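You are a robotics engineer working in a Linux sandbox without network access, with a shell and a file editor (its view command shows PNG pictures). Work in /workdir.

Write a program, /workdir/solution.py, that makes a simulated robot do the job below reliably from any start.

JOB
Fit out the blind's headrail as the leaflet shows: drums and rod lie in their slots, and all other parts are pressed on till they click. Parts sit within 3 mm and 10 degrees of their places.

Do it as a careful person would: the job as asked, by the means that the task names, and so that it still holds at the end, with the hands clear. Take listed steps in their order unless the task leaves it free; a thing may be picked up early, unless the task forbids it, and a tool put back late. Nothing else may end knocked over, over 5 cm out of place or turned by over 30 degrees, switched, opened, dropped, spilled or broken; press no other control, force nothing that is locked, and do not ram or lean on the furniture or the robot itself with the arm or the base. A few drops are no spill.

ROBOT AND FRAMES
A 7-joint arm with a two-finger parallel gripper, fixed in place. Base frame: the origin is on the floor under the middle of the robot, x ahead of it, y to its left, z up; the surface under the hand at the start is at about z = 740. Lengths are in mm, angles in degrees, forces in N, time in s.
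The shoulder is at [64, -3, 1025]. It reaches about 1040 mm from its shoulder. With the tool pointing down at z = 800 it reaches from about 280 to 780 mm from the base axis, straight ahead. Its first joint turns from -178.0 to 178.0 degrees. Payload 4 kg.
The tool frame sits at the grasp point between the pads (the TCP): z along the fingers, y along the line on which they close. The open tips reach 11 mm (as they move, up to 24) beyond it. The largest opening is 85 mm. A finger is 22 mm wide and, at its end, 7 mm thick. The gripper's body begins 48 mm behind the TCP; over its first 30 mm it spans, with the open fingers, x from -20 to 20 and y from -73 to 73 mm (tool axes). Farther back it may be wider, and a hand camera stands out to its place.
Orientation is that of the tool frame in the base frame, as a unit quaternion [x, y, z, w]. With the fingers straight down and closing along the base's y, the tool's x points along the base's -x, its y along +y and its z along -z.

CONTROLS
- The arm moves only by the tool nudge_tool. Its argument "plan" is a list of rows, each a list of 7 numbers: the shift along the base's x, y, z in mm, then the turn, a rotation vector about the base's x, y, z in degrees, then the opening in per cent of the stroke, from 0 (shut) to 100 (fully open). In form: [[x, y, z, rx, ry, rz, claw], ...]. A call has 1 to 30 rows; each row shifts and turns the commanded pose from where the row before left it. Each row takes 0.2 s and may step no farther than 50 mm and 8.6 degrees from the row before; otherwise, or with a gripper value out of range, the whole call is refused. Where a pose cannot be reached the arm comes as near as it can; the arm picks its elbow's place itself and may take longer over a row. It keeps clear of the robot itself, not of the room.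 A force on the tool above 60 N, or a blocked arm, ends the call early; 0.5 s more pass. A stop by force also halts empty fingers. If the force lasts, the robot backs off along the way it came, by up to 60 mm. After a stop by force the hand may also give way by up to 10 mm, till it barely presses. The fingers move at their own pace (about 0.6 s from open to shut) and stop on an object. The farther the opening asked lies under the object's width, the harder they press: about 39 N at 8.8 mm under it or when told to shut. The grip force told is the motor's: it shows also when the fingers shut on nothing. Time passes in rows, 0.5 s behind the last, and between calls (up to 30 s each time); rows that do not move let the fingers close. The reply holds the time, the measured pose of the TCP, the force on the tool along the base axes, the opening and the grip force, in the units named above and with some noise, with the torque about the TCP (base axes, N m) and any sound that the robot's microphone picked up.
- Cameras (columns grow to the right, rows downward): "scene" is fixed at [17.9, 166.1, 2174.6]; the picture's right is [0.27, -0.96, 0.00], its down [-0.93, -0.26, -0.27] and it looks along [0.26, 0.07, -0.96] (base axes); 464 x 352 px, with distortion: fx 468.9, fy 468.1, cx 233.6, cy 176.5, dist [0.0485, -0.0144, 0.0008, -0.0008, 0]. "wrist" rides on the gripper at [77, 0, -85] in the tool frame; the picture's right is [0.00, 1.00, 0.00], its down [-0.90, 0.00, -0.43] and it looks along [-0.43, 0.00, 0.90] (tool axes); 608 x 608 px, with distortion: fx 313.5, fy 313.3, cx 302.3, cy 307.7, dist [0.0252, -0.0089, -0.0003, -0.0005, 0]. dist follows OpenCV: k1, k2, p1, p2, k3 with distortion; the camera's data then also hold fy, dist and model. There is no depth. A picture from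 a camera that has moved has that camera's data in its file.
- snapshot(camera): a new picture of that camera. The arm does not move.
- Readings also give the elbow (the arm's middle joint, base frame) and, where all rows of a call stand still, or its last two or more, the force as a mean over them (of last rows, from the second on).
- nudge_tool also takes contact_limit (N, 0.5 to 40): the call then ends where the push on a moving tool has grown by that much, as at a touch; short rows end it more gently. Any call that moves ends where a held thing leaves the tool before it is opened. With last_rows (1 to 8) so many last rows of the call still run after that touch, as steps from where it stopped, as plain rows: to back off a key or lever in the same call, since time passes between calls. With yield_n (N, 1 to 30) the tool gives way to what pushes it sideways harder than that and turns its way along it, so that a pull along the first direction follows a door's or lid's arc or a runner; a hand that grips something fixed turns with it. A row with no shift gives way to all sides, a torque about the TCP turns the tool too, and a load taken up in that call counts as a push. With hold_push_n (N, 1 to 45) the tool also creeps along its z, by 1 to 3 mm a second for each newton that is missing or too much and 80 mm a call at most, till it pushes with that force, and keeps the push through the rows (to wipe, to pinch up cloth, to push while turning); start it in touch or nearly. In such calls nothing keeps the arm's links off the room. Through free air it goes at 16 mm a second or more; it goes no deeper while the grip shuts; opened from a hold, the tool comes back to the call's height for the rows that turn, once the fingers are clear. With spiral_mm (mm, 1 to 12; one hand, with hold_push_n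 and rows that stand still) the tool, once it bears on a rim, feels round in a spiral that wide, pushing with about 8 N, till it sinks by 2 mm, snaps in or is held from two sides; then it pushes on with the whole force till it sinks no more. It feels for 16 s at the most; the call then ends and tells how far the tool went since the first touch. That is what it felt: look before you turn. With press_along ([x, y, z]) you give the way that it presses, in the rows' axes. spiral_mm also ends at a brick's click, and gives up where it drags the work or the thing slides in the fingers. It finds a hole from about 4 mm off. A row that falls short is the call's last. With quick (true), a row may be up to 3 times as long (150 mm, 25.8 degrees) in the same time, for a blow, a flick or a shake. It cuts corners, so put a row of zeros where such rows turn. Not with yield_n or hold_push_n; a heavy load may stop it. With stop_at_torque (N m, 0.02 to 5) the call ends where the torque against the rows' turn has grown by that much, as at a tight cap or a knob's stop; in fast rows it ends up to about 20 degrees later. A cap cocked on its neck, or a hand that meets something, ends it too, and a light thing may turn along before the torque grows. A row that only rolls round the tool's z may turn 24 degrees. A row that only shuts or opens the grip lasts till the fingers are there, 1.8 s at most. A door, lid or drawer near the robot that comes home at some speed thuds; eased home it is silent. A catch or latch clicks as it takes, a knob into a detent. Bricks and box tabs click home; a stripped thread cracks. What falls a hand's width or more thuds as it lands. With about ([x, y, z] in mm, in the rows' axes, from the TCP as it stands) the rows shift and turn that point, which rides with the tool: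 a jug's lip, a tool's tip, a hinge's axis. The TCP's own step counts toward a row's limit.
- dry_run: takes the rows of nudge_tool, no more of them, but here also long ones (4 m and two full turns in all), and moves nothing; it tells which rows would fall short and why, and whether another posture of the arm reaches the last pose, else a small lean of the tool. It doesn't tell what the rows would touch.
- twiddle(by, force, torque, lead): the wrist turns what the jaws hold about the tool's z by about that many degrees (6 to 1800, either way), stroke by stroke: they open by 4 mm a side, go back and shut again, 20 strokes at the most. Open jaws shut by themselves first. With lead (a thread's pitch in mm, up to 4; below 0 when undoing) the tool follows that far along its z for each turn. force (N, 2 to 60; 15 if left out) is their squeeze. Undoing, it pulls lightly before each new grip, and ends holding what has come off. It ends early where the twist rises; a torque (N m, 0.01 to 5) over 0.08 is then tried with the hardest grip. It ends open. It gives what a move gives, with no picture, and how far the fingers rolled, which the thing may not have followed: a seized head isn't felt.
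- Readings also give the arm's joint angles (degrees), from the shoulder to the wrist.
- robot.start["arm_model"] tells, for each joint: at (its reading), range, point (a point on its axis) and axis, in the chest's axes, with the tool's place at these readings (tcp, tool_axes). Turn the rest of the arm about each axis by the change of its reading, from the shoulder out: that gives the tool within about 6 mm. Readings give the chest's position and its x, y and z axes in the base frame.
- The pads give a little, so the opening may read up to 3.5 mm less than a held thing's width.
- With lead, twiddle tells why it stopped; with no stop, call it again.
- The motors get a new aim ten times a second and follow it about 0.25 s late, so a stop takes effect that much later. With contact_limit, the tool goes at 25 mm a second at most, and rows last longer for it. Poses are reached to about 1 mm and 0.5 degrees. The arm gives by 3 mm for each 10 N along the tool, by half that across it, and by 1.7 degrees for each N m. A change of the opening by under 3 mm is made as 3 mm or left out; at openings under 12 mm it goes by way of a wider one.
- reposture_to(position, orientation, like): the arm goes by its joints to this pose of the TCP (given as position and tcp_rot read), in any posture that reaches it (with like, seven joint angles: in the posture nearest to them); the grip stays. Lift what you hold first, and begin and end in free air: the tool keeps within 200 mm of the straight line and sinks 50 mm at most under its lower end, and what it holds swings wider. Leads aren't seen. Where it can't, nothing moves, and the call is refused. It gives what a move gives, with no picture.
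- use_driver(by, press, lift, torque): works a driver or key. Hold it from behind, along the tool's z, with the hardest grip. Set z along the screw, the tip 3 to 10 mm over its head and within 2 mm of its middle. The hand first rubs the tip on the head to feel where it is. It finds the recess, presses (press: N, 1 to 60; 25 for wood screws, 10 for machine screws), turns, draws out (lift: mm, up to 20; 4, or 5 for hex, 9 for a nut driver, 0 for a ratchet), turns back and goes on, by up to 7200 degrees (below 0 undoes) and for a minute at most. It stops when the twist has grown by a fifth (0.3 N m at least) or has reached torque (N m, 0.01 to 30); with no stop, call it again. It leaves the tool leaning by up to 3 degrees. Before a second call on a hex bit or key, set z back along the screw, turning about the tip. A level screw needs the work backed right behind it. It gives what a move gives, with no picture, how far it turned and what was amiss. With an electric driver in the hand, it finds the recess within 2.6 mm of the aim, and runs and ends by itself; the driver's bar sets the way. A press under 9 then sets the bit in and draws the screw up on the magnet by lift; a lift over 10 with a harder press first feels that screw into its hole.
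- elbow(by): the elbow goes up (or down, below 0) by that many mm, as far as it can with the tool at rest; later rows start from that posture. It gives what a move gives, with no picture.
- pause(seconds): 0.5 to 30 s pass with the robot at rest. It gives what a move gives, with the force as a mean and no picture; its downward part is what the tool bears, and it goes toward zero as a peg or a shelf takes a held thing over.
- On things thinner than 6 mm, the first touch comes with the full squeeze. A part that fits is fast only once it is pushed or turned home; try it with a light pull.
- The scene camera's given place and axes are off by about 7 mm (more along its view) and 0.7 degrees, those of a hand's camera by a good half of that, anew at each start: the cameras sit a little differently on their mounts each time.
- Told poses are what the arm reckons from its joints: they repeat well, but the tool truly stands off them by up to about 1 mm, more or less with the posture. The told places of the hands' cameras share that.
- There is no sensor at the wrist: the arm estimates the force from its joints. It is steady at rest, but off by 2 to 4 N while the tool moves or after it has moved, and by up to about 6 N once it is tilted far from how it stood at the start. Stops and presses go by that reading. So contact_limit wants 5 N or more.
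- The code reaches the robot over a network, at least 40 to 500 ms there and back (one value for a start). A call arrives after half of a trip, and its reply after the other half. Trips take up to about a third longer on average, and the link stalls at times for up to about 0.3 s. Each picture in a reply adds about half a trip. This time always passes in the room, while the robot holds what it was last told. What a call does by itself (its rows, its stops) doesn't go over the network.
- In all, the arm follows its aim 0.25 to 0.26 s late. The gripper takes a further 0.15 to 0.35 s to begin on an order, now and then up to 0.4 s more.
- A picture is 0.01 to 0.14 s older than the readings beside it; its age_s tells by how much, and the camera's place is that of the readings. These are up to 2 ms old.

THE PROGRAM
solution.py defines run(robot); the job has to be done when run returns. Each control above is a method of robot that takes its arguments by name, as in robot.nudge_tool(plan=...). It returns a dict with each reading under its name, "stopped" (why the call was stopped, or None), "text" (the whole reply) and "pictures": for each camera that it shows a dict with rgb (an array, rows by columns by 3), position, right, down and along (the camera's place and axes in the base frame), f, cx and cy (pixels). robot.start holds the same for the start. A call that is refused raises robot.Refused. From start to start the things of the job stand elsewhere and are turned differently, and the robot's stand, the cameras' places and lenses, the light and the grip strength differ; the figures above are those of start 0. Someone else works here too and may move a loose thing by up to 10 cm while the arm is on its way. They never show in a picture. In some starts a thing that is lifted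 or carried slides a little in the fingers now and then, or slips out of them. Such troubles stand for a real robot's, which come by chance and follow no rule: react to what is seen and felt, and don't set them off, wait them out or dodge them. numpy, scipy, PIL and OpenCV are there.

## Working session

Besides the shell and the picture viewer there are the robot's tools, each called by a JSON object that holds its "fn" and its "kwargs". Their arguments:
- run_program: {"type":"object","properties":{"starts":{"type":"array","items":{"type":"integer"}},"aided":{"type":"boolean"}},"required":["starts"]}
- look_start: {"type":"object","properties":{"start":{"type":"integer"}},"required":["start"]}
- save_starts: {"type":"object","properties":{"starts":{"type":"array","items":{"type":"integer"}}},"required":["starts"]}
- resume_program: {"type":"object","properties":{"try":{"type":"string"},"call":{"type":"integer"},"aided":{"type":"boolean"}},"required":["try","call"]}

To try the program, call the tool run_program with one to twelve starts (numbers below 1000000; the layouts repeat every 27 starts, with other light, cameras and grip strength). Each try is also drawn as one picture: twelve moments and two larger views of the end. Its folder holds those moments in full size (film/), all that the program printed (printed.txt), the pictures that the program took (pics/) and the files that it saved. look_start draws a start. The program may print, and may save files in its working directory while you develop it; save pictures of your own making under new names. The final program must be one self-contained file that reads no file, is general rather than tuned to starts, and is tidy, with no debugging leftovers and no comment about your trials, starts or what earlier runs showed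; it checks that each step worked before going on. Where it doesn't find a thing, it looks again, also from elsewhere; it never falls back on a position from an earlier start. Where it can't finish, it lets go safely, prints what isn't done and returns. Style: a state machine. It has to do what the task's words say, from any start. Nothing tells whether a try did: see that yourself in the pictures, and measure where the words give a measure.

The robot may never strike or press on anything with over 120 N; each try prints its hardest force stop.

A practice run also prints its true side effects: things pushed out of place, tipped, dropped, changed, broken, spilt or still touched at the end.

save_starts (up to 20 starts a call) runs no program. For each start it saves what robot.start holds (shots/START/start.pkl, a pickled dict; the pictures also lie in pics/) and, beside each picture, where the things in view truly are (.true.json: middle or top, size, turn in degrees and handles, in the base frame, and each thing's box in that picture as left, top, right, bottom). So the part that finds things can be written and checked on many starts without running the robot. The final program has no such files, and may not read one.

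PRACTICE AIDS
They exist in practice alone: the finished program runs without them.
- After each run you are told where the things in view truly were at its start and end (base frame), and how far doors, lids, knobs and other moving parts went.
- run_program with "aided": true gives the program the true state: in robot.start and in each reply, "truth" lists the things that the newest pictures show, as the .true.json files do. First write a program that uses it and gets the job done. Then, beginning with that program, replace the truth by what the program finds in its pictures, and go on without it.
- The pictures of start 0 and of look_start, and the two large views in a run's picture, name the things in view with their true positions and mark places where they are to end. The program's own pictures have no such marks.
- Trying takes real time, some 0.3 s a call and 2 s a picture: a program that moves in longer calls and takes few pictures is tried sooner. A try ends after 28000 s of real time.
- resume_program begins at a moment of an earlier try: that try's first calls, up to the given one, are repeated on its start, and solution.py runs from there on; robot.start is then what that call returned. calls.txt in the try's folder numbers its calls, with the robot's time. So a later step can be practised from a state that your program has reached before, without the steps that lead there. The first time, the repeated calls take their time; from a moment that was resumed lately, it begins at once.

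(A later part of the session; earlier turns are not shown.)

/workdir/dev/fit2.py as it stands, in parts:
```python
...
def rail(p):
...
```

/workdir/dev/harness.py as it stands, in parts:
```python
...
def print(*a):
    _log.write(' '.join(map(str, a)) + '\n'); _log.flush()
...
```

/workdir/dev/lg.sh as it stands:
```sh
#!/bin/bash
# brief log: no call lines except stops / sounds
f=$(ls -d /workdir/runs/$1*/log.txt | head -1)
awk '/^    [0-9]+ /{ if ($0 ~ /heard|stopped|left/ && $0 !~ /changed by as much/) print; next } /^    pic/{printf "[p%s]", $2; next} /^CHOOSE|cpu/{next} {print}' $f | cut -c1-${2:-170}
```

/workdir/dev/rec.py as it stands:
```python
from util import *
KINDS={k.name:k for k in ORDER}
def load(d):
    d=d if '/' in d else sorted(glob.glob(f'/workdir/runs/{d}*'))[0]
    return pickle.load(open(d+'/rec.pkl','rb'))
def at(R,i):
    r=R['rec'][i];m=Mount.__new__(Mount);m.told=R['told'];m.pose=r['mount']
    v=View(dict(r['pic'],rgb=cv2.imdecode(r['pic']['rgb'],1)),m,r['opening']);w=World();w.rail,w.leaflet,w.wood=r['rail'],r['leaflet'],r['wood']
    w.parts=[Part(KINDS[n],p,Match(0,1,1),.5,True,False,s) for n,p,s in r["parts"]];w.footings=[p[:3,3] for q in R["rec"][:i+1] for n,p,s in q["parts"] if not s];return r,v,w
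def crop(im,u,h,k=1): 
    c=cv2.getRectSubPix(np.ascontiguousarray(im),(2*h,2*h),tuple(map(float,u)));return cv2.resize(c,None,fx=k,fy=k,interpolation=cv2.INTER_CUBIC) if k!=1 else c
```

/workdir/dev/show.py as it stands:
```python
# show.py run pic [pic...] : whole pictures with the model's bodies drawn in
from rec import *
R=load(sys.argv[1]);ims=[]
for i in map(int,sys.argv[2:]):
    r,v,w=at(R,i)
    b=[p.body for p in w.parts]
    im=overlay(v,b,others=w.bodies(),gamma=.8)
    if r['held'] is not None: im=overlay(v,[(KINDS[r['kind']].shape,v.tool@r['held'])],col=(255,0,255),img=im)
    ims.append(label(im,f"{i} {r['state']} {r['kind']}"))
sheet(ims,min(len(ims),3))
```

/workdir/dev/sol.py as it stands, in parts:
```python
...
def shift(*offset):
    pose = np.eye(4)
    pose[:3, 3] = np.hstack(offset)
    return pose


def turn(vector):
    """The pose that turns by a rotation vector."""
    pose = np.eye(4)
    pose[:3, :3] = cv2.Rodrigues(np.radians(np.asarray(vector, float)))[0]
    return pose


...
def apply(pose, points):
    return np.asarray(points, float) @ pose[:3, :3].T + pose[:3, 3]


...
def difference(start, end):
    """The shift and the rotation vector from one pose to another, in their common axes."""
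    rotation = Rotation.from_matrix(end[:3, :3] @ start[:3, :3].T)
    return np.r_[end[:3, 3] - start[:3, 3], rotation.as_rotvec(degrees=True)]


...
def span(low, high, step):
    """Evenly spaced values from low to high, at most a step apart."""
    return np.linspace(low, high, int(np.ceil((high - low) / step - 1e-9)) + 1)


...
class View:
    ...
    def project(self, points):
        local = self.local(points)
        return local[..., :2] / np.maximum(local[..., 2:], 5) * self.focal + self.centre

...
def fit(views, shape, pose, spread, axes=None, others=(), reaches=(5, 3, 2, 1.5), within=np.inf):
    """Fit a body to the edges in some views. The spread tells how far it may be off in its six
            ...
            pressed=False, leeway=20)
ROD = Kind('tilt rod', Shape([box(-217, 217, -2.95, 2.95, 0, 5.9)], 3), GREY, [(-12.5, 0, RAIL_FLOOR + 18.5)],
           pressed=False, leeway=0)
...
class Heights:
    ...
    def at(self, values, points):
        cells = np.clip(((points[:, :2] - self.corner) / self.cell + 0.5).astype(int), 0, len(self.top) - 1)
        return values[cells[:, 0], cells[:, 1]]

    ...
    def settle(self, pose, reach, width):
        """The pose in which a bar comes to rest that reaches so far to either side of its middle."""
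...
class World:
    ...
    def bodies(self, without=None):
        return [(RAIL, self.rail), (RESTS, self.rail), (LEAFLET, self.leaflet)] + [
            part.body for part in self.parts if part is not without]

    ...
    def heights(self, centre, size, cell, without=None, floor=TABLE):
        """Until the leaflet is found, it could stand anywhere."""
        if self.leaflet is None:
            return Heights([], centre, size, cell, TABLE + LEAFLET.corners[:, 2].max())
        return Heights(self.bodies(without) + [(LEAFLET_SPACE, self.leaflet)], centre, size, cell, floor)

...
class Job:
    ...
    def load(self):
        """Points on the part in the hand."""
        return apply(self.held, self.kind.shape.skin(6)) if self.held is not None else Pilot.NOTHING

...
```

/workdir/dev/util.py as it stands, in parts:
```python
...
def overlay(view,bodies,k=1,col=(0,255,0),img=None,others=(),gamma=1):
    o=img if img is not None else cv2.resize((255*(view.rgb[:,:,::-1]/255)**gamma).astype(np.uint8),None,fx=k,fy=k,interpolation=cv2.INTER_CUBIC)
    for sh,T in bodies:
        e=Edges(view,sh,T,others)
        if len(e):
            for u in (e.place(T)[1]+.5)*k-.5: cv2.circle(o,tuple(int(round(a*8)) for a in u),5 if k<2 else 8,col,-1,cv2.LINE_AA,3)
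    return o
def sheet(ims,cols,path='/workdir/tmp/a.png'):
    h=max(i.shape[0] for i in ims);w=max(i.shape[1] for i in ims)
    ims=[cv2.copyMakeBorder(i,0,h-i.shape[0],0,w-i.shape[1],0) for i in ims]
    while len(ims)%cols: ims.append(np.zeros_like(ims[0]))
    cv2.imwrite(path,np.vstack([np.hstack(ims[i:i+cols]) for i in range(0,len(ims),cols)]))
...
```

View /workdir/tmp/b.png

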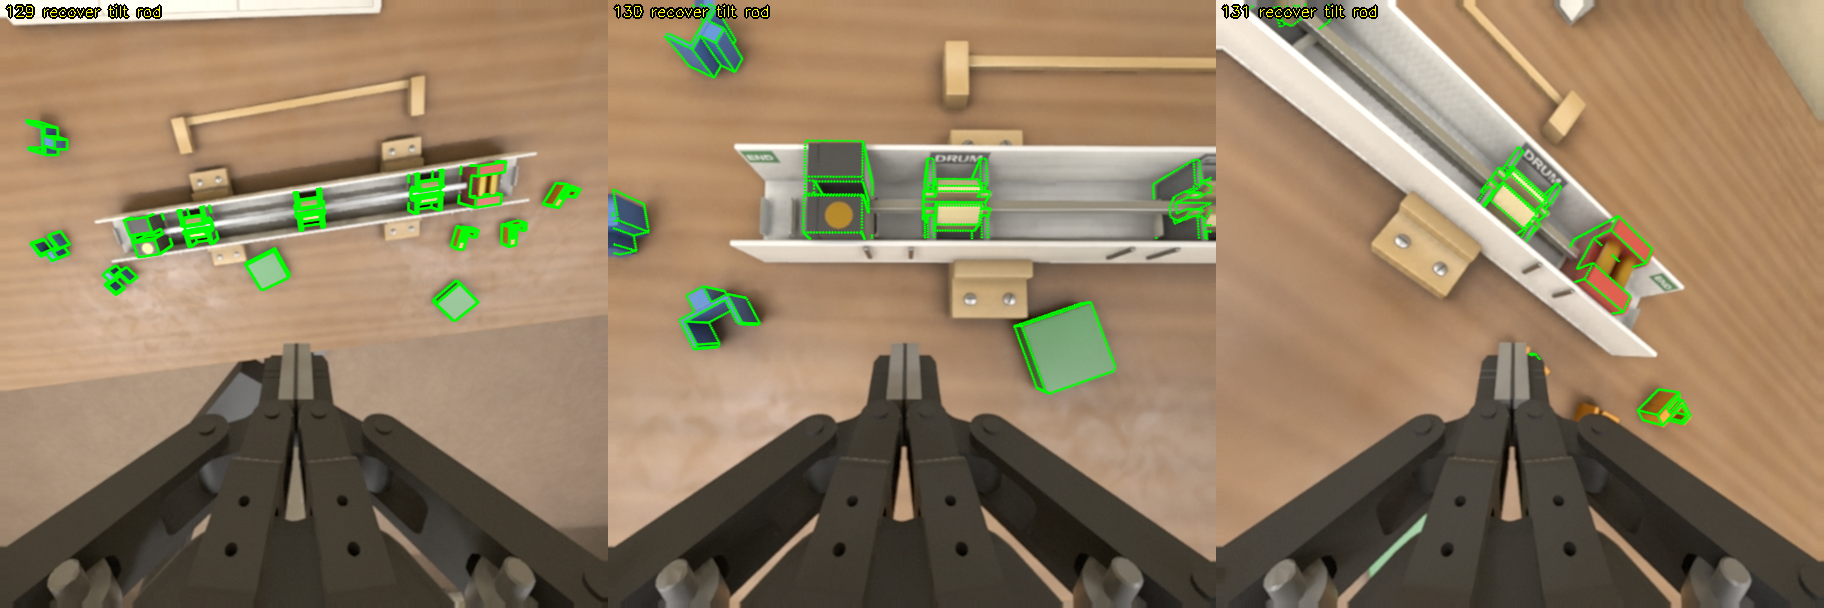

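View /workdir/tmp/a.png

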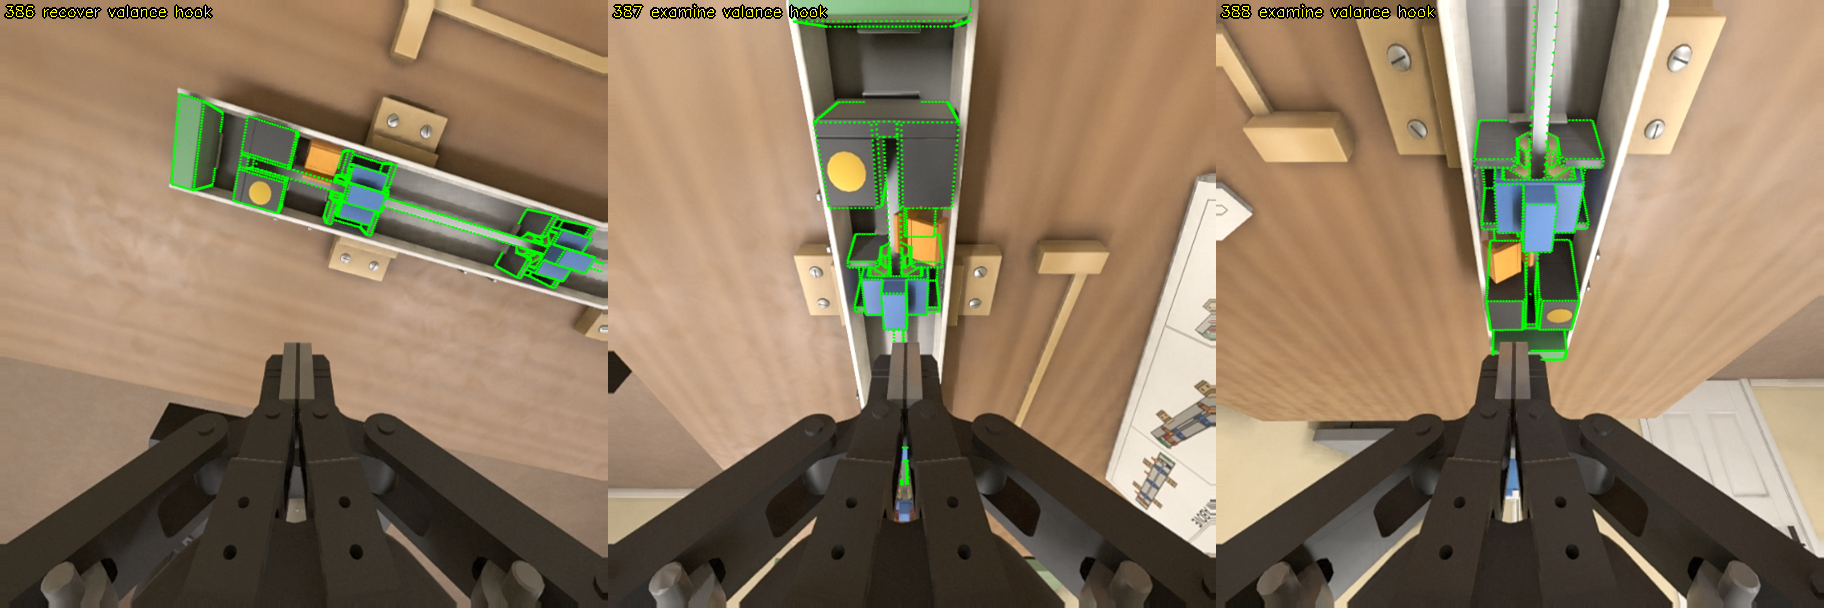

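```bash
cd /workdir/dev; export OMP_NUM_THREADS=1; cat > t59.py <<'E'
from rec import *
import sol
R=load(sys.argv[1]);ids=list(map(int,sys.argv[2:]));vs=[at(R,i)[1] for i in ids];r,v,w=at(R,ids[-1])
w.parts=[p for p in w.parts if p.kind is not ROD]
seat, things = w.rail @ shift(ROD.seats[0]), w.heights(w.rail[:3, 3], 640, 0.5)
aside=span(-20,20,4)
poses = [seat] + [things.settle(seat @ shift(x, 0, 0), 217, 2) for x in (5, 10, -8)]
poses += [things.settle(seat @ shift(0, (a + b) / 2, 0) @ turn(Z * np.degrees((b - a) / 434)), 217, 2) for a, b in itertools.product(aside, aside)]
res=[[fit([v], ROD.shape, pose, (2, 1, 1, 0.01, 0.2, 0.1), seat, w.bodies(),(3, 2, 2, 1.5)) for v in vs] for pose in poses]
sup=np.array([np.hstack([x[1] for x in o]).mean() for o in res])
for k in [0]+list(np.argsort(-sup)[:6]):
    print(k,'%.2f'%sup[k],[round(x[1].mean(),2) for x in res[k]],apply(inv(w.rail)@poses[k],[-217*X,217*X]).ravel(),[difference(poses[k],x[0])[:3].round(1) for x in res[k]])
ims=[]
for v,x in zip(vs,(-170,170)):
    u=v.project(apply(w.rail,[x,0,40]));k=4
    raw=cv2.resize(v.rgb[:,:,::-1],None,fx=k,fy=k,interpolation=cv2.INTER_CUBIC)
    ims+=[crop(raw,u*k,380),crop(overlay(v,[(ROD.shape,seat)],k=k,others=w.bodies()),u*k,380)]
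sheet(ims,2)
E
python3 t59.py 025_start162 130 131
```

```text
0 0.63 [np.float64(0.47), np.float64(0.8)] [-229.5   -0.    36.5  204.5   -0.    36.5] [array([ 0.4,  0.4, -0. ]), array([-0.1,  0.2, -0.4])]
64 0.63 [np.float64(0.46), np.float64(0.81)] [-229.5     0.     37.02  204.5     0.     36.48] [array([ 0.3,  0.3, -0.1]), array([ 0.6, -0.7, -0.3])]
0 0.63 [np.float64(0.47), np.float64(0.8)] [-229.5   -0.    36.5  204.5   -0.    36.5] [array([ 0.4,  0.4, -0. ]), array([-0.1,  0.2, -0.4])]
1 0.49 [np.float64(0.46), np.float64(0.52)] [-224.44    0.     36.98  209.43    0.     47.68] [array([-0.5, -0.5, -0.5]), array([0.3, 0.4, 0.2])]
30 0.48 [np.float64(0.38), np.float64(0.6)] [-229.38  -11.98   64.93  204.33   -3.99   51.29] [array([ 0.6, -0.6,  0.1]), array([-0.6, -1.2, -0.6])]
42 0.44 [np.float64(0.36), np.float64(0.55)] [-229.21   -7.98   65.34  204.17    0.01   43.52] [array([ 0.2, -0.6, -0.3]), array([-1.8, -0.8, -1.1])]
29 0.42 [np.float64(0.41), np.float64(0.44)] [-229.41  -11.98   64.94  204.35   -7.99   51.11] [array([ 0.5, -0.3, -0.5]), array([-0.3, -0.3, -0.4])]
```

View /workdir/tmp/a.png

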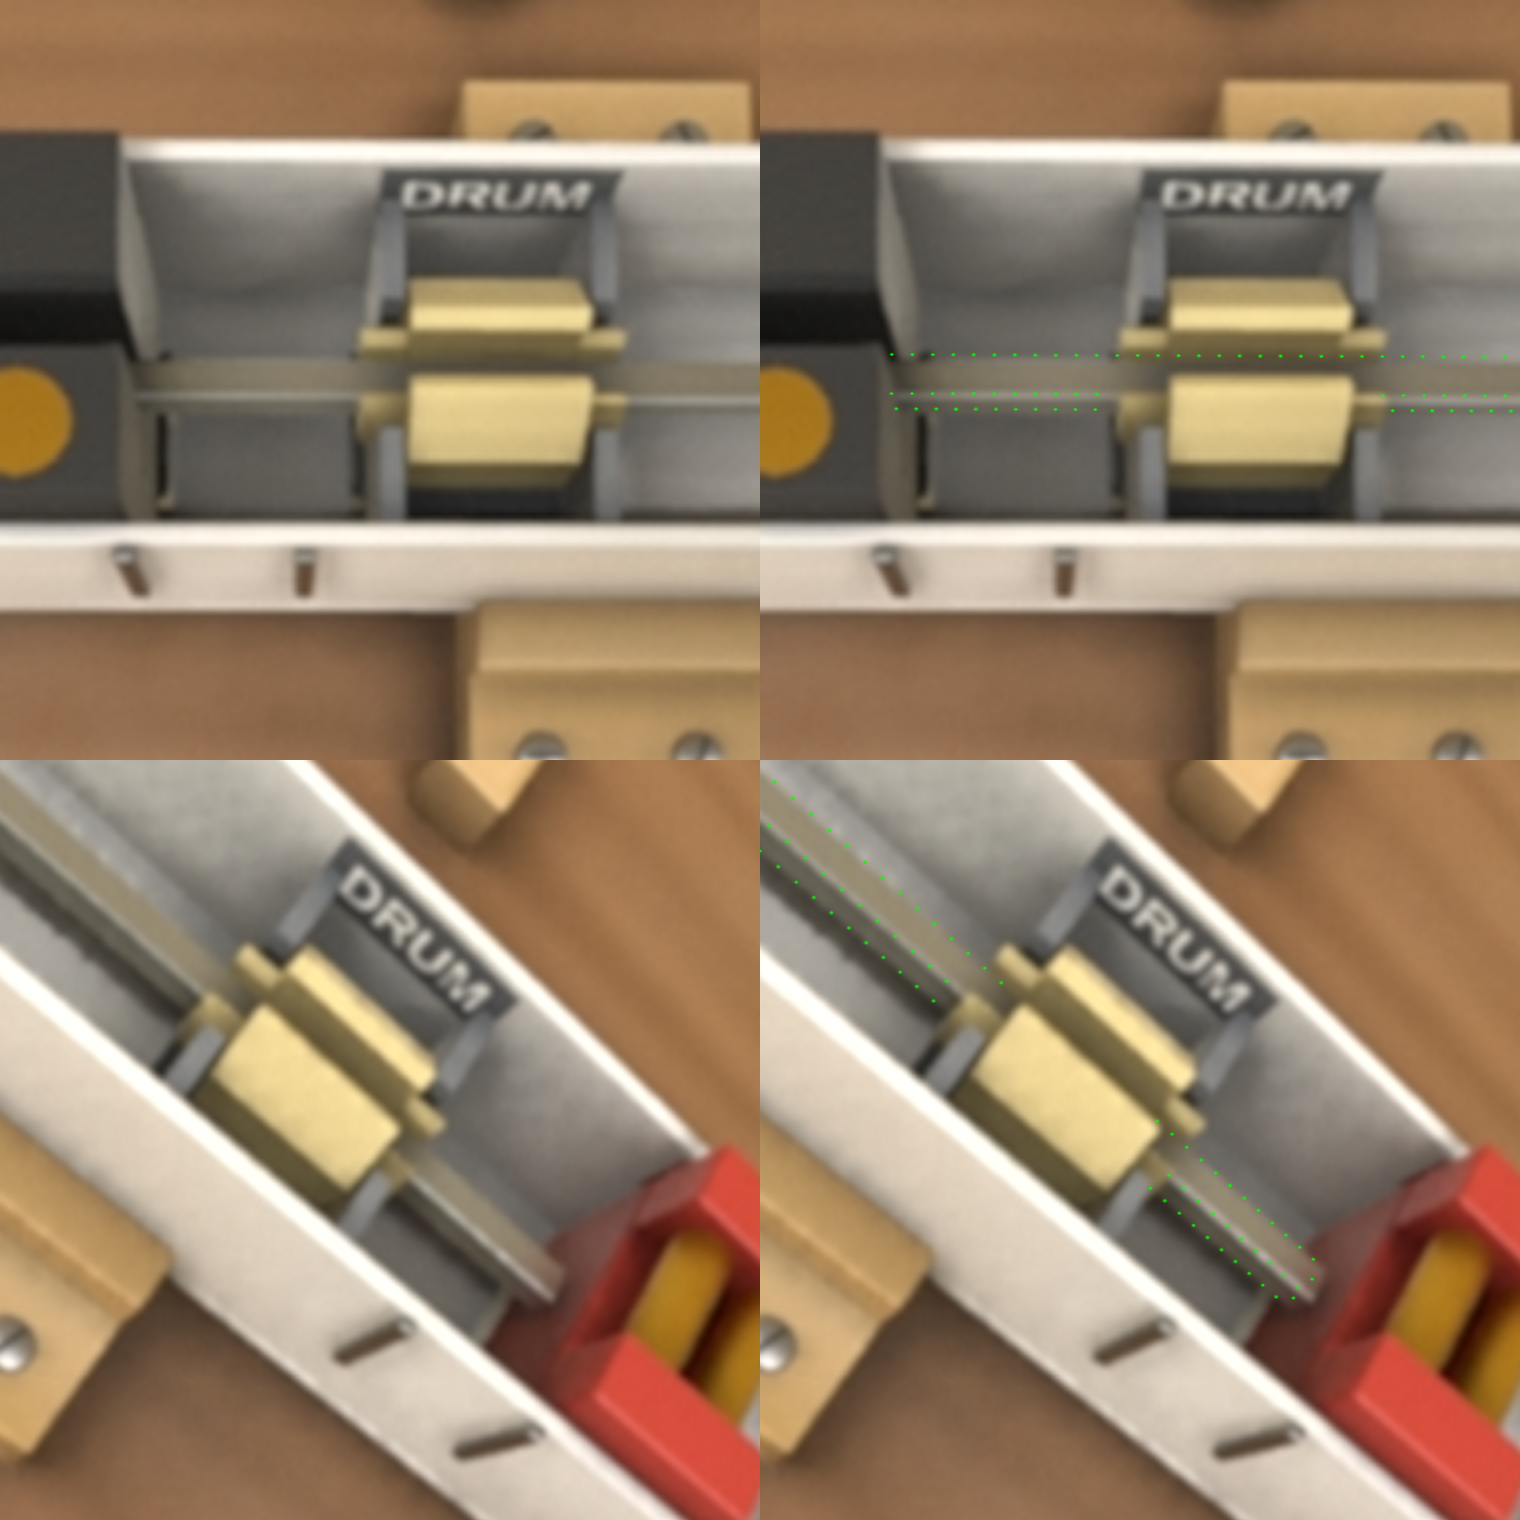

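```bash
cd /workdir/dev; export OMP_NUM_THREADS=1; awk 'NR>1010 && NR<1335' ../runs/025_start162/log.txt | awk '/^    [0-9]+ /{ if ($0 ~ /heard|stopped/) print substr($0,1,110); next } /^    pic/{printf "[p%s]", $2; next} /^CHOOSE|cpu/{next} {print substr($0,1,150)}'; python3 - <<'E'
from rec import *
R=load('025_start162');last=None
for i,r in enumerate(R['rec']):
    t=r['truth']
    if t and i>128 and i<200:
        t=t if isinstance(t,list) else t.get('wrist',t)
        for o in t:
            if o.get('name')=='tilt rod':
                m=o['middle']
                if last is None or norm(np.subtract(m,last))>1.5: print(i,m);last=m
E
```

```text
RECOVER t=1725 drum clip (-155, 0, 35.3)
[p146]EXAMINE t=1731 drum clip (-155, 0, 35.3)
[p147][p148]  study True drum clip rough at [-51.8 -8.4 41.1] up [-0.0 0.7 0.7] was [-0.0 0.7 -0.7] moved 27.4 edges 0.76 colour 0.85
APPROACH t=1748 drum clip (-155, 0, 35.3)
[p149]  plan table axis [1.0 0.0 0.0] lean 1>45 tip [0.0 5.3 18.6] w23.8 slack 16 flat edges 0.81 path 13
GRASP t=1779 drum clip (-155, 0, 35.3)
CARRY t=1791 drum clip (-155, 0, 35.3)
[p150]  track [1.1 0.0 0.0 -0.1 8.6 0.2] edges 0.78 colour 0.89
[p151]  track [0.1 0.1 -0.4 -0.0 -0.1 0.1] edges 0.78 colour 0.90
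SET_DOWN t=1803 drum clip (-155, 0, 35.3)
    716 [0.1 0.0 -7.1 -0.0 -0.1 0.0] c0 -> [431.9 175.4 783.6] F[-2.6 -0.9 2.0] o24.5 stopped in row 5: the fo
[p152]EXAMINE t=1819 drum clip (-155, 0, 35.3)
[p153][p154]  study True drum clip  at [-323.9 130.6 11.4] up [1.0 -0.0 -0.0] was [1.0 -0.0 -0.0] moved 0.6 edges 0.71 colour 0.97
APPROACH t=1828 drum clip (-155, 0, 35.3)
[p155]  plan table axis [0.0 1.0 0.0] lean 30>60 tip [-5.1 0.0 11.4] w33.6 slack 16 flat edges 0.78 path 13
GRASP t=1844 drum clip (-155, 0, 35.3)
CARRY t=1857 drum clip (-155, 0, 35.3)
[p156]  track [0.2 -0.0 -0.1 -0.2 0.2 0.1] edges 0.77 colour 0.78
SET_DOWN t=1862 drum clip (-155, 0, 35.3)
[p157]EXAMINE t=1876 drum clip (-155, 0, 35.3)
[p158][p159]  study True drum clip  at [-277.3 119.9 15.9] up [0.0 -0.0 1.0] was [-0.0 -0.0 1.0] moved 0.5 edges 0.73 colour 0.99
APPROACH t=1895 drum clip (-155, 0, 35.3)
[p160]  plan seat axis [0.0 1.0 0.0] lean 0>0 tip [-0.0 0.0 22.2] w11.8 slack 16 flat edges 0.79 path 14
GRASP t=1911 drum clip (-155, 0, 35.3)
CARRY t=1922 drum clip (-155, 0, 35.3)
[p161]  track [1.6 -0.3 0.9 0.3 4.5 -0.1] edges 0.76 colour 0.69
LINE_UP t=1931 drum clip (-155, 0, 35.3)
[p162]  track [0.0 0.1 -0.0 -0.2 -0.0 0.1] edges 0.72 colour 0.67
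  rail [1.0 -0.2 -0.6 -0.0 -0.0 -0.0]
INSERT t=1936 drum clip (-155, 0, 35.3)
    776 [0.0 0.0 -2.0 0.0 0.0 0.0] c0 -> [365.6 405.6 821.6] F[-5.0 -2.9 16.4] o11.9  heard: snap
VERIFY t=1958 drum clip (-155, 0, 35.3)
[p163]  rail [1.0 -0.4 -0.6 -0.0 -0.0 -0.0]
  verify [-0.7 1.5 1.4 0.1 0.3 -0.3] support 0.76 159
EXAMINE t=1958 drum clip (0, 0, 35.3)
[p164][p165]  study True drum clip  at [-386.4 -4.9 11.5] up [1.0 0.0 -0.0] was [1.0 0.0 -0.0] moved 0.3 edges 0.78 colour 0.96
APPROACH t=1970 drum clip (0, 0, 35.3)
[p166]  plan table axis [0.0 1.0 0.0] lean 30>60 tip [-5.1 0.0 11.4] w33.6 slack 16 flat edges 0.80 path 20
GRASP t=1982 drum clip (0, 0, 35.3)
CARRY t=1996 drum clip (0, 0, 35.3)
[p167]  track [0.2 0.1 0.1 0.0 0.2 0.0] edges 0.78 colour 0.79
SET_DOWN t=2008 drum clip (0, 0, 35.3)
[p168]EXAMINE t=2022 drum clip (0, 0, 35.3)
[p169][p170]  study True drum clip  at [-381.9 -0.4 15.9] up [-0.0 -0.0 1.0] was [-0.0 0.0 1.0] moved 1.0 edges 0.80 colour 0.97
APPROACH t=2032 drum clip (0, 0, 35.3)
[p171]  plan seat axis [0.0 1.0 0.0] lean 0>0 tip [-0.0 0.0 22.2] w11.8 slack 16 flat edges 0.82 path 10
GRASP t=2048 drum clip (0, 0, 35.3)
CARRY t=2060 drum clip (0, 0, 35.3)
[p172]  track [0.8 -0.1 4.8 -0.2 3.2 0.1] edges 0.80 colour 0.70
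DROP ('drum clip', (0, 0, 35.3)) [15.1 -21.6 -0.0]
drum clip: it slipped out of the fingers
RECOVER t=2073 drum clip (0, 0, 35.3)
[p173]EXAMINE t=2080 drum clip (0, 0, 35.3)
[p174][p175]  study True drum clip rough at [62.2 -6.0 34.2] up [0.0 -0.7 -0.7] was [-0.0 1.0 -0.0] moved 17.3 edges 0.71 colour 0.84
APPROACH t=2098 drum clip (0, 0, 35.3)
[p176]  plan table axis [-1.0 0.0 -0.0] lean 2>40 tip [0.0 -7.4 4.9] w23.8 slack 9 flat edges 0.70 path 10
GRASP t=2127 drum clip (0, 0, 35.3)
CARRY t=2138 drum clip (0, 0, 35.3)
    848 [-300.7 144.2 -13.6 3.1 40.1 -49.6] c0 -> [218.6 391.4 859.6] F[1.7 -0.8 0.8] o24.1  heard: pop
[p177]  track [-0.8 0.2 1.7 -0.2 0.0 0.4] edges 0.70 colour 0.90
SET_DOWN t=2143 drum clip (0, 0, 35.3)
[p178]EXAMINE t=2156 drum clip (0, 0, 35.3)
[p179][p180]  study True drum clip  at [-275.2 -120.0 16.6] up [0.0 -1.0 0.0] was [0.0 -1.0 0.0] moved 1.7 edges 0.70 colour 0.98
APPROACH t=2169 drum clip (0, 0, 35.3)
[p181]  plan table axis [1.0 0.0 0.0] lean 25>65 tip [0.0 9.8 14.4] w23.8 slack 16 flat edges 0.86 path 11
GRASP t=2175 drum clip (0, 0, 35.3)
CARRY t=2189 drum clip (0, 0, 35.3)
    REFUSED reposture_to it found no way there; nothing moved [368.9 499.3 907.8] [43.5 30.2 -6.5 113.7 83.2 -16.0 5.5] from [74.1 22.2 -21.0 98.3 38.
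[p182]  track [-1.7 -0.0 1.1 0.0 0.4 -0.1] edges 0.72 colour 0.78
SET_DOWN t=2203 drum clip (0, 0, 35.3)
[p183]EXAMINE t=2217 drum clip (0, 0, 35.3)
[p184][p185]  study True drum clip  at [-276.4 -120.6 16.1] up [0.0 0.0 1.0] was [0.0 -0.0 1.0] moved 1.0 edges 0.82 colour 0.98
APPROACH t=2234 drum clip (0, 0, 35.3)
[p186]  plan seat axis [0.0 1.0 0.0] lean 0>0 tip [-0.0 0.0 22.2] w11.8 slack 16 flat edges 0.81 path 9
GRASP t=2243 drum clip (0, 0, 35.3)
CARRY t=2255 drum clip (0, 0, 35.3)
[p187]  track [0.5 -0.1 3.3 -0.1 2.9 0.1] edges 0.82 colour 0.71
LINE_UP t=2260 drum clip (0, 0, 35.3)
[p188]  track [0.3 -0.1 -0.3 0.1 0.2 0.1] edges 0.78 colour 0.71
  rail [0.6 -0.1 -0.3 0.0 0.0 -0.0]
INSERT t=2264 drum clip (0, 0, 35.3)
    910 [-0.1 -0.0 -15.0 0.1 0.0 0.1] c0 -> [475.5 295.8 829.5] F[0.0 -0.9 2.5] o11.9 stopped in row 10: the f
[p189]  track [2.0 0.1 -1.8 -0.2 1.8 0.2] edges 0.79 colour 0.69
drum clip: it has moved in the fingers
RECOVER t=2274 drum clip (0, 0, 35.3)
[p190]  track [-1.6 0.0 1.6 -0.1 -1.0 -0.0] edges 0.80 colour 0.71
CARRY t=2277 drum clip (0, 0, 35.3)Traceback (most recent call last):
  File "<stdin>", line 9, in <module>
KeyError: 'middle'
```

```bash
cd /workdir/dev; export OMP_NUM_THREADS=1; grep -n -B14 -A3 'heard: pop' ../runs/025_start162/log.txt | cut -c1-140; grep -c 'heard: pop' ../runs/02[0-5]*/log.txt | grep -v ':0'; cat ../runs/02[0-5]*/log.txt | grep -o 'heard: .*' | sort | uniq -c; python3 show.py 025_start162 174 175 176 
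```

```text
1223-APPROACH t=2098 drum clip (0, 0, 35.3)
1224-    838 [0.0 0.0 0.0 0.0 0.0 0.0] c38 -> [510.1 249.5 864.0] F[-0.1 0.4 0.6] o32.8 
1225-    839 [8.3 -2.1 -19.8 30.5 -7.0 -116.5] c38 -> [519.1 247.9 844.1] F[-2.0 -0.4 1.2] o32.8 
1226-    pic 176
1227-  plan table axis [-1.0 0.0 -0.0] lean 2>40 tip [0.0 -7.4 4.9] w23.8 slack 9 flat edges 0.70 path 10
1228-GRASP t=2127 drum clip (0, 0, 35.3)
1229-    841 [0.6 -0.5 0.0 0.1 1.0 1.4] c38 -> [520.3 247.2 844.0] F[-1.2 -1.9 1.8] o32.8 
1230-    842 [-0.2 0.1 -17.9 -0.0 -0.0 -0.0] c38 -> [519.7 246.7 826.2] F[-0.7 1.8 2.3] o32.8 
1231-    843 [0.0 0.2 -15.7 -0.0 -0.0 -0.0] c38 -> [520.0 247.0 810.6] F[-3.0 -0.4 2.4] o32.8 
1232-    844 [0.0 0.0 0.0 0.0 0.0 0.0] c0 -> [519.9 246.9 810.4] F[-3.3 -0.5 2.4] o24.1 
1233-    845 [0.0 0.0 3.0 0.0 0.0 0.0] c0 -> [519.2 246.7 813.6] F[-1.3 0.5 0.6] o24.1 
1234-    846 [0.0 0.0 3.0 0.0 0.0 0.0] c0 -> [519.0 247.1 816.0] F[-2.9 -0.7 -2.9] o24.1 
1235-    847 [0.0 0.0 57.2 0.0 0.0 0.0] c0 -> [519.1 247.2 873.9] F[-0.8 -0.1 -0.4] o24.1 
1236-CARRY t=2138 drum clip (0, 0, 35.3)
1237:    848 [-300.7 144.2 -13.6 3.1 40.1 -49.6] c0 -> [218.6 391.4 859.6] F[1.7 -0.8 0.8] o24.1  heard: pop
1238-    pic 177
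1239-  track [-0.8 0.2 1.7 -0.2 0.0 0.4] edges 0.70 colour 0.90
1240-SET_DOWN t=2143 drum clip (0, 0, 35.3)
../runs/024_start160/log.txt:1
../runs/025_start162/log.txt:1
../runs/025_start165/log.txt:1
      3 heard: pop
    381 heard: snap
      1 heard: snap, snap
      5 heard: thud
```

View /workdir/tmp/a.png

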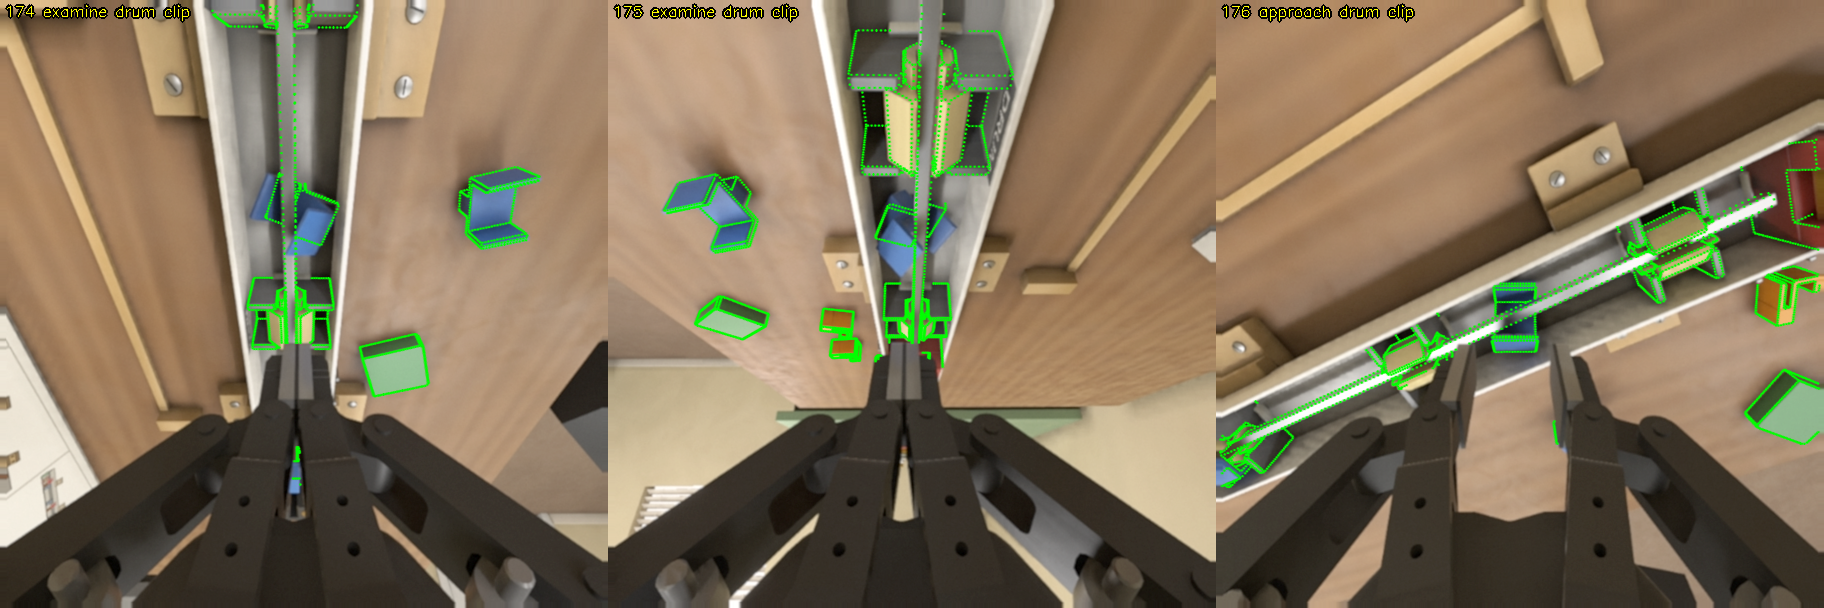

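```bash
cd /workdir/runs; grep -n -B22 -A22 'heard: pop' 024_start160/log.txt | cut -c1-140; echo; grep -n -B12 -A12 'heard: pop' 025_start165/log.txt | cut -c1-140; grep -h 'thud' 02[0-5]*/log.txt | cut -c1-200
```

```text
494-    pic 69
495-  track [-0.2 0.1 0.8 0.0 0.4 0.0] edges 0.58 colour 0.81
496-    339 [-1.2 1.2 0.0 -0.4 0.0 -0.3] c0 -> [493.1 74.9 798.6] F[2.9 -2.0 -2.7] o38.1 
497-    340 [-0.3 0.0 -10.2 0.1 0.1 -0.0] c0 -> [493.2 74.8 793.9] F[2.4 -2.3 0.7] o38.1 stopped in row 6: the force on the tool changed by 
498-    341 [0.0 0.0 0.0 0.0 0.0 0.0] c0 -> [493.2 74.8 793.9] F[2.4 -2.3 0.7] o38.1 
499-    342 [0.0 0.0 5.0 0.0 0.0 0.0] c0 -> [493.0 75.3 797.8] F[2.8 -3.4 -2.0] o38.1 
500-    pic 70
501-  track [-0.3 0.2 0.9 -0.0 0.4 0.0] edges 0.57 colour 0.79
502-    344 [-1.1 -1.9 0.0 0.1 0.3 -0.1] c0 -> [493.4 74.6 798.7] F[3.9 -2.5 -0.7] o38.1 
503-    345 [-0.4 -0.5 -10.0 -0.1 -0.0 0.1] c0 -> [493.1 73.9 794.0] F[2.3 -1.6 1.6] o38.1 stopped in row 7: the force on the tool changed b
504-    346 [0.0 0.0 0.0 0.0 0.0 0.0] c0 -> [493.1 73.8 794.0] F[5.0 -0.7 0.6] o38.1 
505-    347 [0.0 0.0 5.0 0.0 0.0 0.0] c0 -> [493.1 73.8 797.7] F[6.7 -1.7 -1.6] o38.1 
506-    pic 71
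507-  track [-0.3 0.1 0.9 0.1 0.4 -0.0] edges 0.57 colour 0.78
508-    349 [0.5 0.2 0.0 -0.3 0.1 0.0] c0 -> [493.2 74.0 798.2] F[5.8 -0.9 -0.6] o38.1 
509-    350 [0.1 0.0 -9.9 -0.0 -0.1 -0.0] c0 -> [493.2 74.0 794.0] F[3.9 -2.4 1.4] o38.1 stopped in row 7: the force on the tool changed by 
510-    351 [0.0 0.0 0.0 0.0 0.0 0.0] c0 -> [493.2 74.0 794.1] F[5.2 -1.3 0.4] o38.1 
511-    352 [0.0 0.0 5.0 0.0 0.0 0.0] c0 -> [493.2 73.9 797.2] F[7.0 -1.1 -2.6] o38.1 
512-    pic 72
513-  track [-3.5 0.3 2.3 0.0 -4.4 0.1] edges 0.64 colour 0.82
514-ladder drum: it has moved in the fingers
515-RECOVER t=814 ladder drum (-155, 0, 26.2)
516:    354 [0.0 0.0 42.8 0.0 0.0 0.0] c0 -> [490.6 73.3 842.2] F[-1.0 -1.6 0.0] o38.1  heard: pop
517-    pic 73
518-  track [0.6 0.0 0.5 -0.0 -0.4 0.1] edges 0.52 colour 0.80
519-CARRY t=816 ladder drum (-155, 0, 26.2)
520-    356 [1.2 1.4 -0.0 0.0 -4.7 0.1] c0 -> [492.9 74.0 842.2] F[-1.4 -1.6 -0.2] o38.1 
521-    pic 74
522-  track [0.6 -0.1 0.5 0.1 -0.4 0.1] edges 0.51 colour 0.76
523-LINE_UP t=818 ladder drum (-155, 0, 26.2)
524-    358 [0.2 0.5 0.0 0.1 -0.0 0.0] c0 -> [492.4 74.9 842.2] F[-1.1 -2.0 -0.1] o38.1 
525-    359 [0.3 0.1 -19.6 0.1 -0.0 0.0] c0 -> [492.3 75.0 821.8] F[-1.6 -0.7 1.8] o38.1 
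526-    pic 75
527-  track [0.6 -0.0 0.3 -0.0 -0.5 0.2] edges 0.50 colour 0.82
528-  rail [0.2 -0.2 -0.8 -0.0 -0.0 -0.0]
529-INSERT t=822 ladder drum (-155, 0, 26.2)
530-    361 [-0.7 0.8 0.0 0.1 -0.0 0.0] c0 -> [492.6 76.1 822.3] F[-1.4 -0.9 1.3] o38.1 
531-    362 [-0.1 -0.1 -16.3 0.1 -0.0 0.0] c0 -> [491.9 76.6 805.4] F[-0.1 -2.5 1.1] o38.1 
532-    363 [0.2 -0.2 -14.9 -0.1 0.1 0.0] c0 -> [492.5 76.1 795.0] F[-1.2 -2.3 1.7] o38.1 stopped in row 10: the force on the tool changed b
533-    364 [0.0 0.0 0.0 0.0 0.0 0.0] c0 -> [492.4 76.1 795.0] F[-1.1 -2.1 1.5] o38.1 
534-    365 [0.0 0.0 0.0 0.0 0.0 0.0] c52 -> [492.4 76.2 795.0] F[-1.1 -2.1 1.0] o44.5 
535-    366 [0.0 0.0 10.0 0.0 0.0 0.0] c52 -> [492.0 75.5 804.8] F[-1.7 -2.5 -0.8] o43.9 
536-    367 [0.0 0.0 36.8 0.0 0.0 0.0] c52 -> [491.8 75.9 841.8] F[-1.9 -1.9 -1.1] o44.5 
537-VERIFY t=834 ladder drum (-155, 0, 26.2)
538-    pic 76

2527-    pic 362
2528-  track [0.4 -0.0 -0.1 0.2 -0.2 0.1] edges 0.75 colour 0.48
2529-  rail [-0.6 -0.1 -0.2 0.0 0.0 -0.0]
2530-INSERT t=3815 valance hook (195, -26.8, 38.8)
2531-    1734 [0.7 -0.1 0.0 -0.1 0.1 -0.0] c0 -> [77.1 -411.9 836.2] F[-0.2 -0.4 2.7] o22.9 
2532-    1735 [0.1 0.1 -18.0 -0.1 0.1 -0.0] c0 -> [77.2 -411.0 818.0] F[-2.3 0.4 2.0] o22.9 
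2533-    1736 [0.1 -0.1 -14.9 -0.0 -0.0 -0.0] c0 -> [77.1 -411.3 805.3] F[-0.1 -0.5 2.6] o22.9 stopped in row 10: the force on the tool chan
2534-    1737 [0.0 0.0 0.0 0.0 0.0 0.0] c0 -> [77.1 -411.4 805.4] F[-0.2 -0.5 2.3] o22.9 
2535-    1738 [0.0 0.0 -2.0 0.0 0.0 0.0] c0 -> [77.2 -411.6 805.2] F[-0.2 0.5 6.9] o22.9 
2536-    1739 [0.0 0.0 -2.0 0.0 0.0 0.0] c0 -> [77.2 -411.6 805.1] F[-0.2 1.9 11.6] o22.9 
2537-    1740 [0.0 0.0 -2.0 0.0 0.0 0.0] c0 -> [77.2 -411.6 805.0] F[-0.2 3.3 16.2] o22.9 
2538-    1741 [0.0 0.0 -2.0 0.0 0.0 0.0] c0 -> [77.6 -411.2 804.1] F[0.3 3.8 18.6] o22.9  heard: snap
2539:    1742 [0.0 0.0 6.7 0.0 0.0 0.0] c0 -> [77.5 -411.2 804.0] F[-0.3 -1.1 1.6] o22.9  heard: pop
2540-    1743 [0.0 0.0 0.0 0.0 0.0 0.0] c34 -> [77.5 -411.1 804.0] F[-0.3 -0.3 1.3] o28.8  heard: snap
2541-    1744 [0.0 0.0 10.0 0.0 0.0 0.0] c34 -> [77.5 -411.1 813.9] F[-0.6 0.0 1.6] o29.3 
2542-    1745 [0.0 0.0 41.0 0.0 0.0 0.0] c34 -> [77.1 -411.8 854.6] F[-1.0 1.4 1.6] o28.8 
2543-VERIFY t=3833 valance hook (195, -26.8, 38.8)
2544-    pic 363
2545-  rail [-0.4 0.0 -0.1 -0.0 0.0 -0.1]
2546-  verify [-0.2 -0.3 0.1 -0.2 0.1 -0.1] support 0.81 188
2547-CHOOSE t=3833 valance hook (195, -26.8, 38.8)
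2548-    1747 [363.6 1.1 36.6 0.2 -0.1 133.3] c34 -> [441.9 -411.4 892.4] F[-1.2 -0.4 2.0] o28.8 
2549-    pic 364
2550-    1749 [-189.7 8.0 -0.9 -0.1 -0.2 -17.2] c34 -> [251.7 -402.9 891.7] F[-0.6 -0.1 1.6] o28.8 
2551-    pic 365
    977 [0.0 0.0 0.0 0.0 0.0 0.0] c20 -> [585.0 279.6 868.6] F[-0.4 1.1 0.2] o16.8  heard: thud
    1074 repo -> [-111.0 -693.9 889.8] F[-3.4 0.6 2.3] o0.0 the held thing left the tool; the commanded pose is now the measured one heard: thud
    457 repo -> [562.1 285.6 898.9] F[1.5 -2.5 0.5] o0.0 the held thing left the tool; the commanded pose is now the measured one heard: thud
    811 [-22.5 2.0 12.3 -34.9 -26.2 150.6] c0 -> [606.6 14.1 853.4] F[0.2 -2.5 -0.2] o0.0 stopped in row 7: the held thing left the tool; the commanded pose is now the measured one heard: thud
    293 repo -> [406.7 202.4 863.1] F[0.5 -0.3 0.4] o0.0 the held thing left the tool; the commanded pose is now the measured one heard: thud
```

```bash
cd /workdir/dev; ./lg.sh 024_start160 130 | awk '/INSERT|heard|verify|: it|ladder drum:/' | cut -c1-130 | sed -n 12,90p; ls ../runs/024_start160; sed -n 470,494p ../runs/024_start160/log.txt | cut -c1-130; grep -n -i -B1 -A1 'heard' ../runs/025_start165/calls.txt | head -8
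```

```text
  verify [-0.7 0.3 -0.2 -0.0 0.2 -0.2] support 0.78 211
cord lock: it slipped out of the fingers
INSERT t=677 cord lock (223.5, 0, 18)
    278 [0.0 0.0 -2.0 0.0 0.0 0.0] c0 -> [494.8 -305.9 823.0] F[-5.6 -1.7 17.3] o49.0  heard: snap
  verify [-0.3 -1.1 1.0 -0.9 0.4 0.1] support 0.74 254
INSERT t=758 ladder drum (-155, 0, 26.2)
ladder drum: it has moved in the fingers
INSERT t=772 ladder drum (-155, 0, 26.2)
ladder drum: it has moved in the fingers
    354 [0.0 0.0 42.8 0.0 0.0 0.0] c0 -> [490.6 73.3 842.2] F[-1.0 -1.6 0.0] o38.1  heard: pop
INSERT t=822 ladder drum (-155, 0, 26.2)
  verify [0.3 1.1 2.6 0.4 1.7 0.1] support 0.72 255
INSERT t=880 ladder drum (0, 0, 26.2)
  verify [-0.4 -0.3 1.5 0.3 2.0 0.3] support 0.71 252
INSERT t=1024 ladder drum (155, 0, 26.2)
  verify [0.5 -0.8 1.5 -0.1 1.2 -0.7] support 0.74 242
INSERT t=1095 tilt rod (-12.5, 0, 36.5)
[p101][p102]  verify [-0.4 0.0 0.1 0.4 -0.0 -0.2] support 0.76 269
  verify [0.1 0.4 -0.3 0.2 -0.0 -0.1] support 0.85 157
  verify [-0.9 -0.0 -0.5 0.5 0.0 -0.2] support 0.46 272
  verify [0.2 -0.3 0.3 0.4 0.0 -0.2] support 0.45 183
  verify [-0.4 -0.0 -0.2 0.1 -0.0 -0.1] support 0.41 277
  verify [-0.1 -0.0 -0.1 0.0 -0.0 -0.0] support 0.27 215
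  verify [-0.3 -0.5 -0.4 0.0 0.0 -0.0] support 0.37 351
  verify [-0.3 0.0 -0.2 -0.1 -0.0 0.0] support 0.40 162
INSERT t=1375 drum clip (-155, 0, 35.3)
    564 [0.0 0.0 -2.0 0.0 0.0 0.0] c0 -> [495.5 75.1 821.3] F[-3.8 -3.5 16.1] o11.9  heard: snap, snap
  verify [0.6 0.5 1.2 -0.2 0.1 -0.6] support 0.90 162
INSERT t=1652 drum clip (0, 0, 35.3)
    670 [0.0 0.0 -2.0 0.0 0.0 0.0] c0 -> [495.5 -80.2 821.7] F[-5.1 -3.9 17.1] o11.9  heard: snap
  verify [-0.6 0.4 1.5 0.7 0.5 -0.4] support 0.90 159
INSERT t=1807 drum clip (155, 0, 35.3)
    729 [0.0 0.0 -2.0 0.0 0.0 0.0] c0 -> [495.1 -235.7 821.8] F[-2.0 -2.4 14.6] o11.9  heard: snap
  verify [0.5 -0.3 1.4 0.3 0.2 -0.4] support 0.90 167
log.txt
pics
printed.txt
solution.py
    319 [-0.2 0.0 0.0 0.0 -0.0 0.0] c0 -> [492.6 74.8 841.2] F[-0.4 -2.2 -1.3] o38.1 
    320 [-0.2 0.0 -16.9 0.0 -0.0 0.0] c0 -> [491.7 74.8 824.1] F[-0.2 -3.3 -0.9] o38.1 
    pic 66
  track [-0.4 0.2 0.9 -0.1 0.4 0.1] edges 0.50 colour 0.82
  rail [0.8 0.0 -0.7 -0.0 -0.0 -0.0]
INSERT t=772 ladder drum (-155, 0, 26.2)
    322 [-0.7 -0.8 0.0 -0.1 0.1 0.0] c0 -> [490.9 73.5 824.3] F[-0.2 -3.2 -0.5] o38.1 
    323 [0.1 0.2 -20.8 -0.1 0.0 0.0] c0 -> [491.4 74.1 805.4] F[-1.0 -2.3 6.3] o38.1 
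    324 [-0.1 -0.0 -15.6 -0.1 0.0 0.0] c0 -> [491.4 74.2 805.4] F[-0.5 -2.5 2.1] o38.1 stopped in row 4: the force on the tool cha
    325 [0.0 0.0 0.0 0.0 0.0 0.0] c0 -> [491.5 74.2 805.4] F[-0.4 -2.4 1.5] o38.1 
    326 [0.0 0.0 5.0 0.0 0.0 0.0] c0 -> [491.4 74.5 810.7] F[-0.6 -2.5 0.1] o38.1 
    pic 67
  track [-0.4 0.1 1.0 -0.0 0.5 0.1] edges 0.59 colour 0.85
    328 [1.4 -0.2 0.0 -0.2 0.1 0.1] c0 -> [492.3 74.0 810.4] F[0.8 -1.7 -0.2] o38.1 
    329 [0.2 0.0 -6.9 0.1 0.0 0.0] c0 -> [493.3 74.1 803.6] F[0.2 -3.2 -0.6] o38.1 
    330 [-0.1 -0.0 -15.0 0.1 0.0 0.0] c0 -> [493.1 74.4 794.0] F[-1.4 -3.6 1.3] o38.1 stopped in row 10: the force on the tool cha
    331 [0.0 0.0 0.0 0.0 0.0 0.0] c0 -> [493.1 74.4 794.0] F[-1.5 -3.6 1.1] o38.1 
    332 [0.0 0.0 5.0 0.0 0.0 0.0] c0 -> [493.1 74.2 798.9] F[-0.8 -4.0 -0.4] o38.1 
    pic 68
  track [-0.3 0.1 0.9 -0.0 0.4 0.1] edges 0.56 colour 0.80
    334 [-2.7 -0.3 0.0 0.2 0.1 0.1] c0 -> [493.1 74.0 799.3] F[5.1 -2.6 -2.1] o38.1 
    335 [-0.8 0.0 -10.5 -0.1 -0.0 -0.1] c0 -> [493.2 73.8 793.9] F[0.2 -2.4 0.3] o38.1 stopped in row 8: the force on the tool cha
    336 [0.0 0.0 0.0 0.0 0.0 0.0] c0 -> [493.2 73.8 793.9] F[0.3 -2.3 0.3] o38.1 
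    337 [0.0 0.0 5.0 0.0 0.0 0.0] c0 -> [493.4 74.1 798.7] F[0.7 -2.5 -2.0] o38.1 
    pic 69
```

```bash
cd /workdir/runs; n=0; for f in 0{18,19,20,21,22,23,24}_*/log.txt; do grep -q DROP $f && continue; n=$((n+1)); awk -v F=${f%/*} '/^[A-Z_]+ t=/{s=$1} /slipped out/{w=1; printf "%s %s %s ", F, s, $0} w&&/^  study/{print $0; w=0} w&&/^EXAMINE/&&/tilt rod/{print ""; w=0}' $f; done | sed 's/: it slipped out of the fingers//; s/study True//; s/ up .*//' ; ls -d 0{18,19,20,21,22,23,24}_* | wc -l
```

```text
018_start1 CARRY cord lock 
019_start112 GRASP cord lock 
019_start112 CARRY valance hook 022_start124 CARRY cord lock: it slipped out of the fingers    cord lock  at [196.6 -127.6 23.1]
022_start126 CARRY drum clip    drum clip  at [-50.1 -144.5 12.7]
022_start126 CARRY drum clip    drum clip  at [-135.8 -99.5 17.0]
022_start126 GRASP drum clip    drum clip  at [-422.2 -160.8 16.7]
022_start126 CARRY valance hook    valance hook  at [643.7 -134.0 11.6]
022_start128 CARRY tilt gear    tilt gear  at [-319.7 -46.8 24.6]
022_start128 RECOVER valance hook    valance hook  at [480.0 159.8 9.4]
022_start128 CARRY valance hook    valance hook  at [444.7 118.9 6.7]
022_start129 CARRY drum clip    drum clip  at [-299.0 -50.3 12.5]
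023_start130 GRASP drum clip    drum clip  at [-414.3 226.3 12.1]
023_start130 CARRY end brace    end brace  at [-217.4 -186.7 7.4]
024_start135 SET_DOWN ladder drum    ladder drum  at [29.2 -114.9 13.9]
024_start135 CARRY valance hook    valance hook  at [278.9 -180.1 10.1]
024_start137 GRASP end brace    end brace  at [370.3 -129.7 7.6]
024_start137 CARRY valance hook    valance hook  at [186.1 -159.4 15.5]
024_start143 CARRY drum clip    drum clip  at [-327.3 22.6 16.1]
024_start143 CARRY drum clip    drum clip  at [-402.7 -117.2 11.6]
024_start160 CARRY cord lock    cord lock  at [-48.9 53.1 23.0]
46
```

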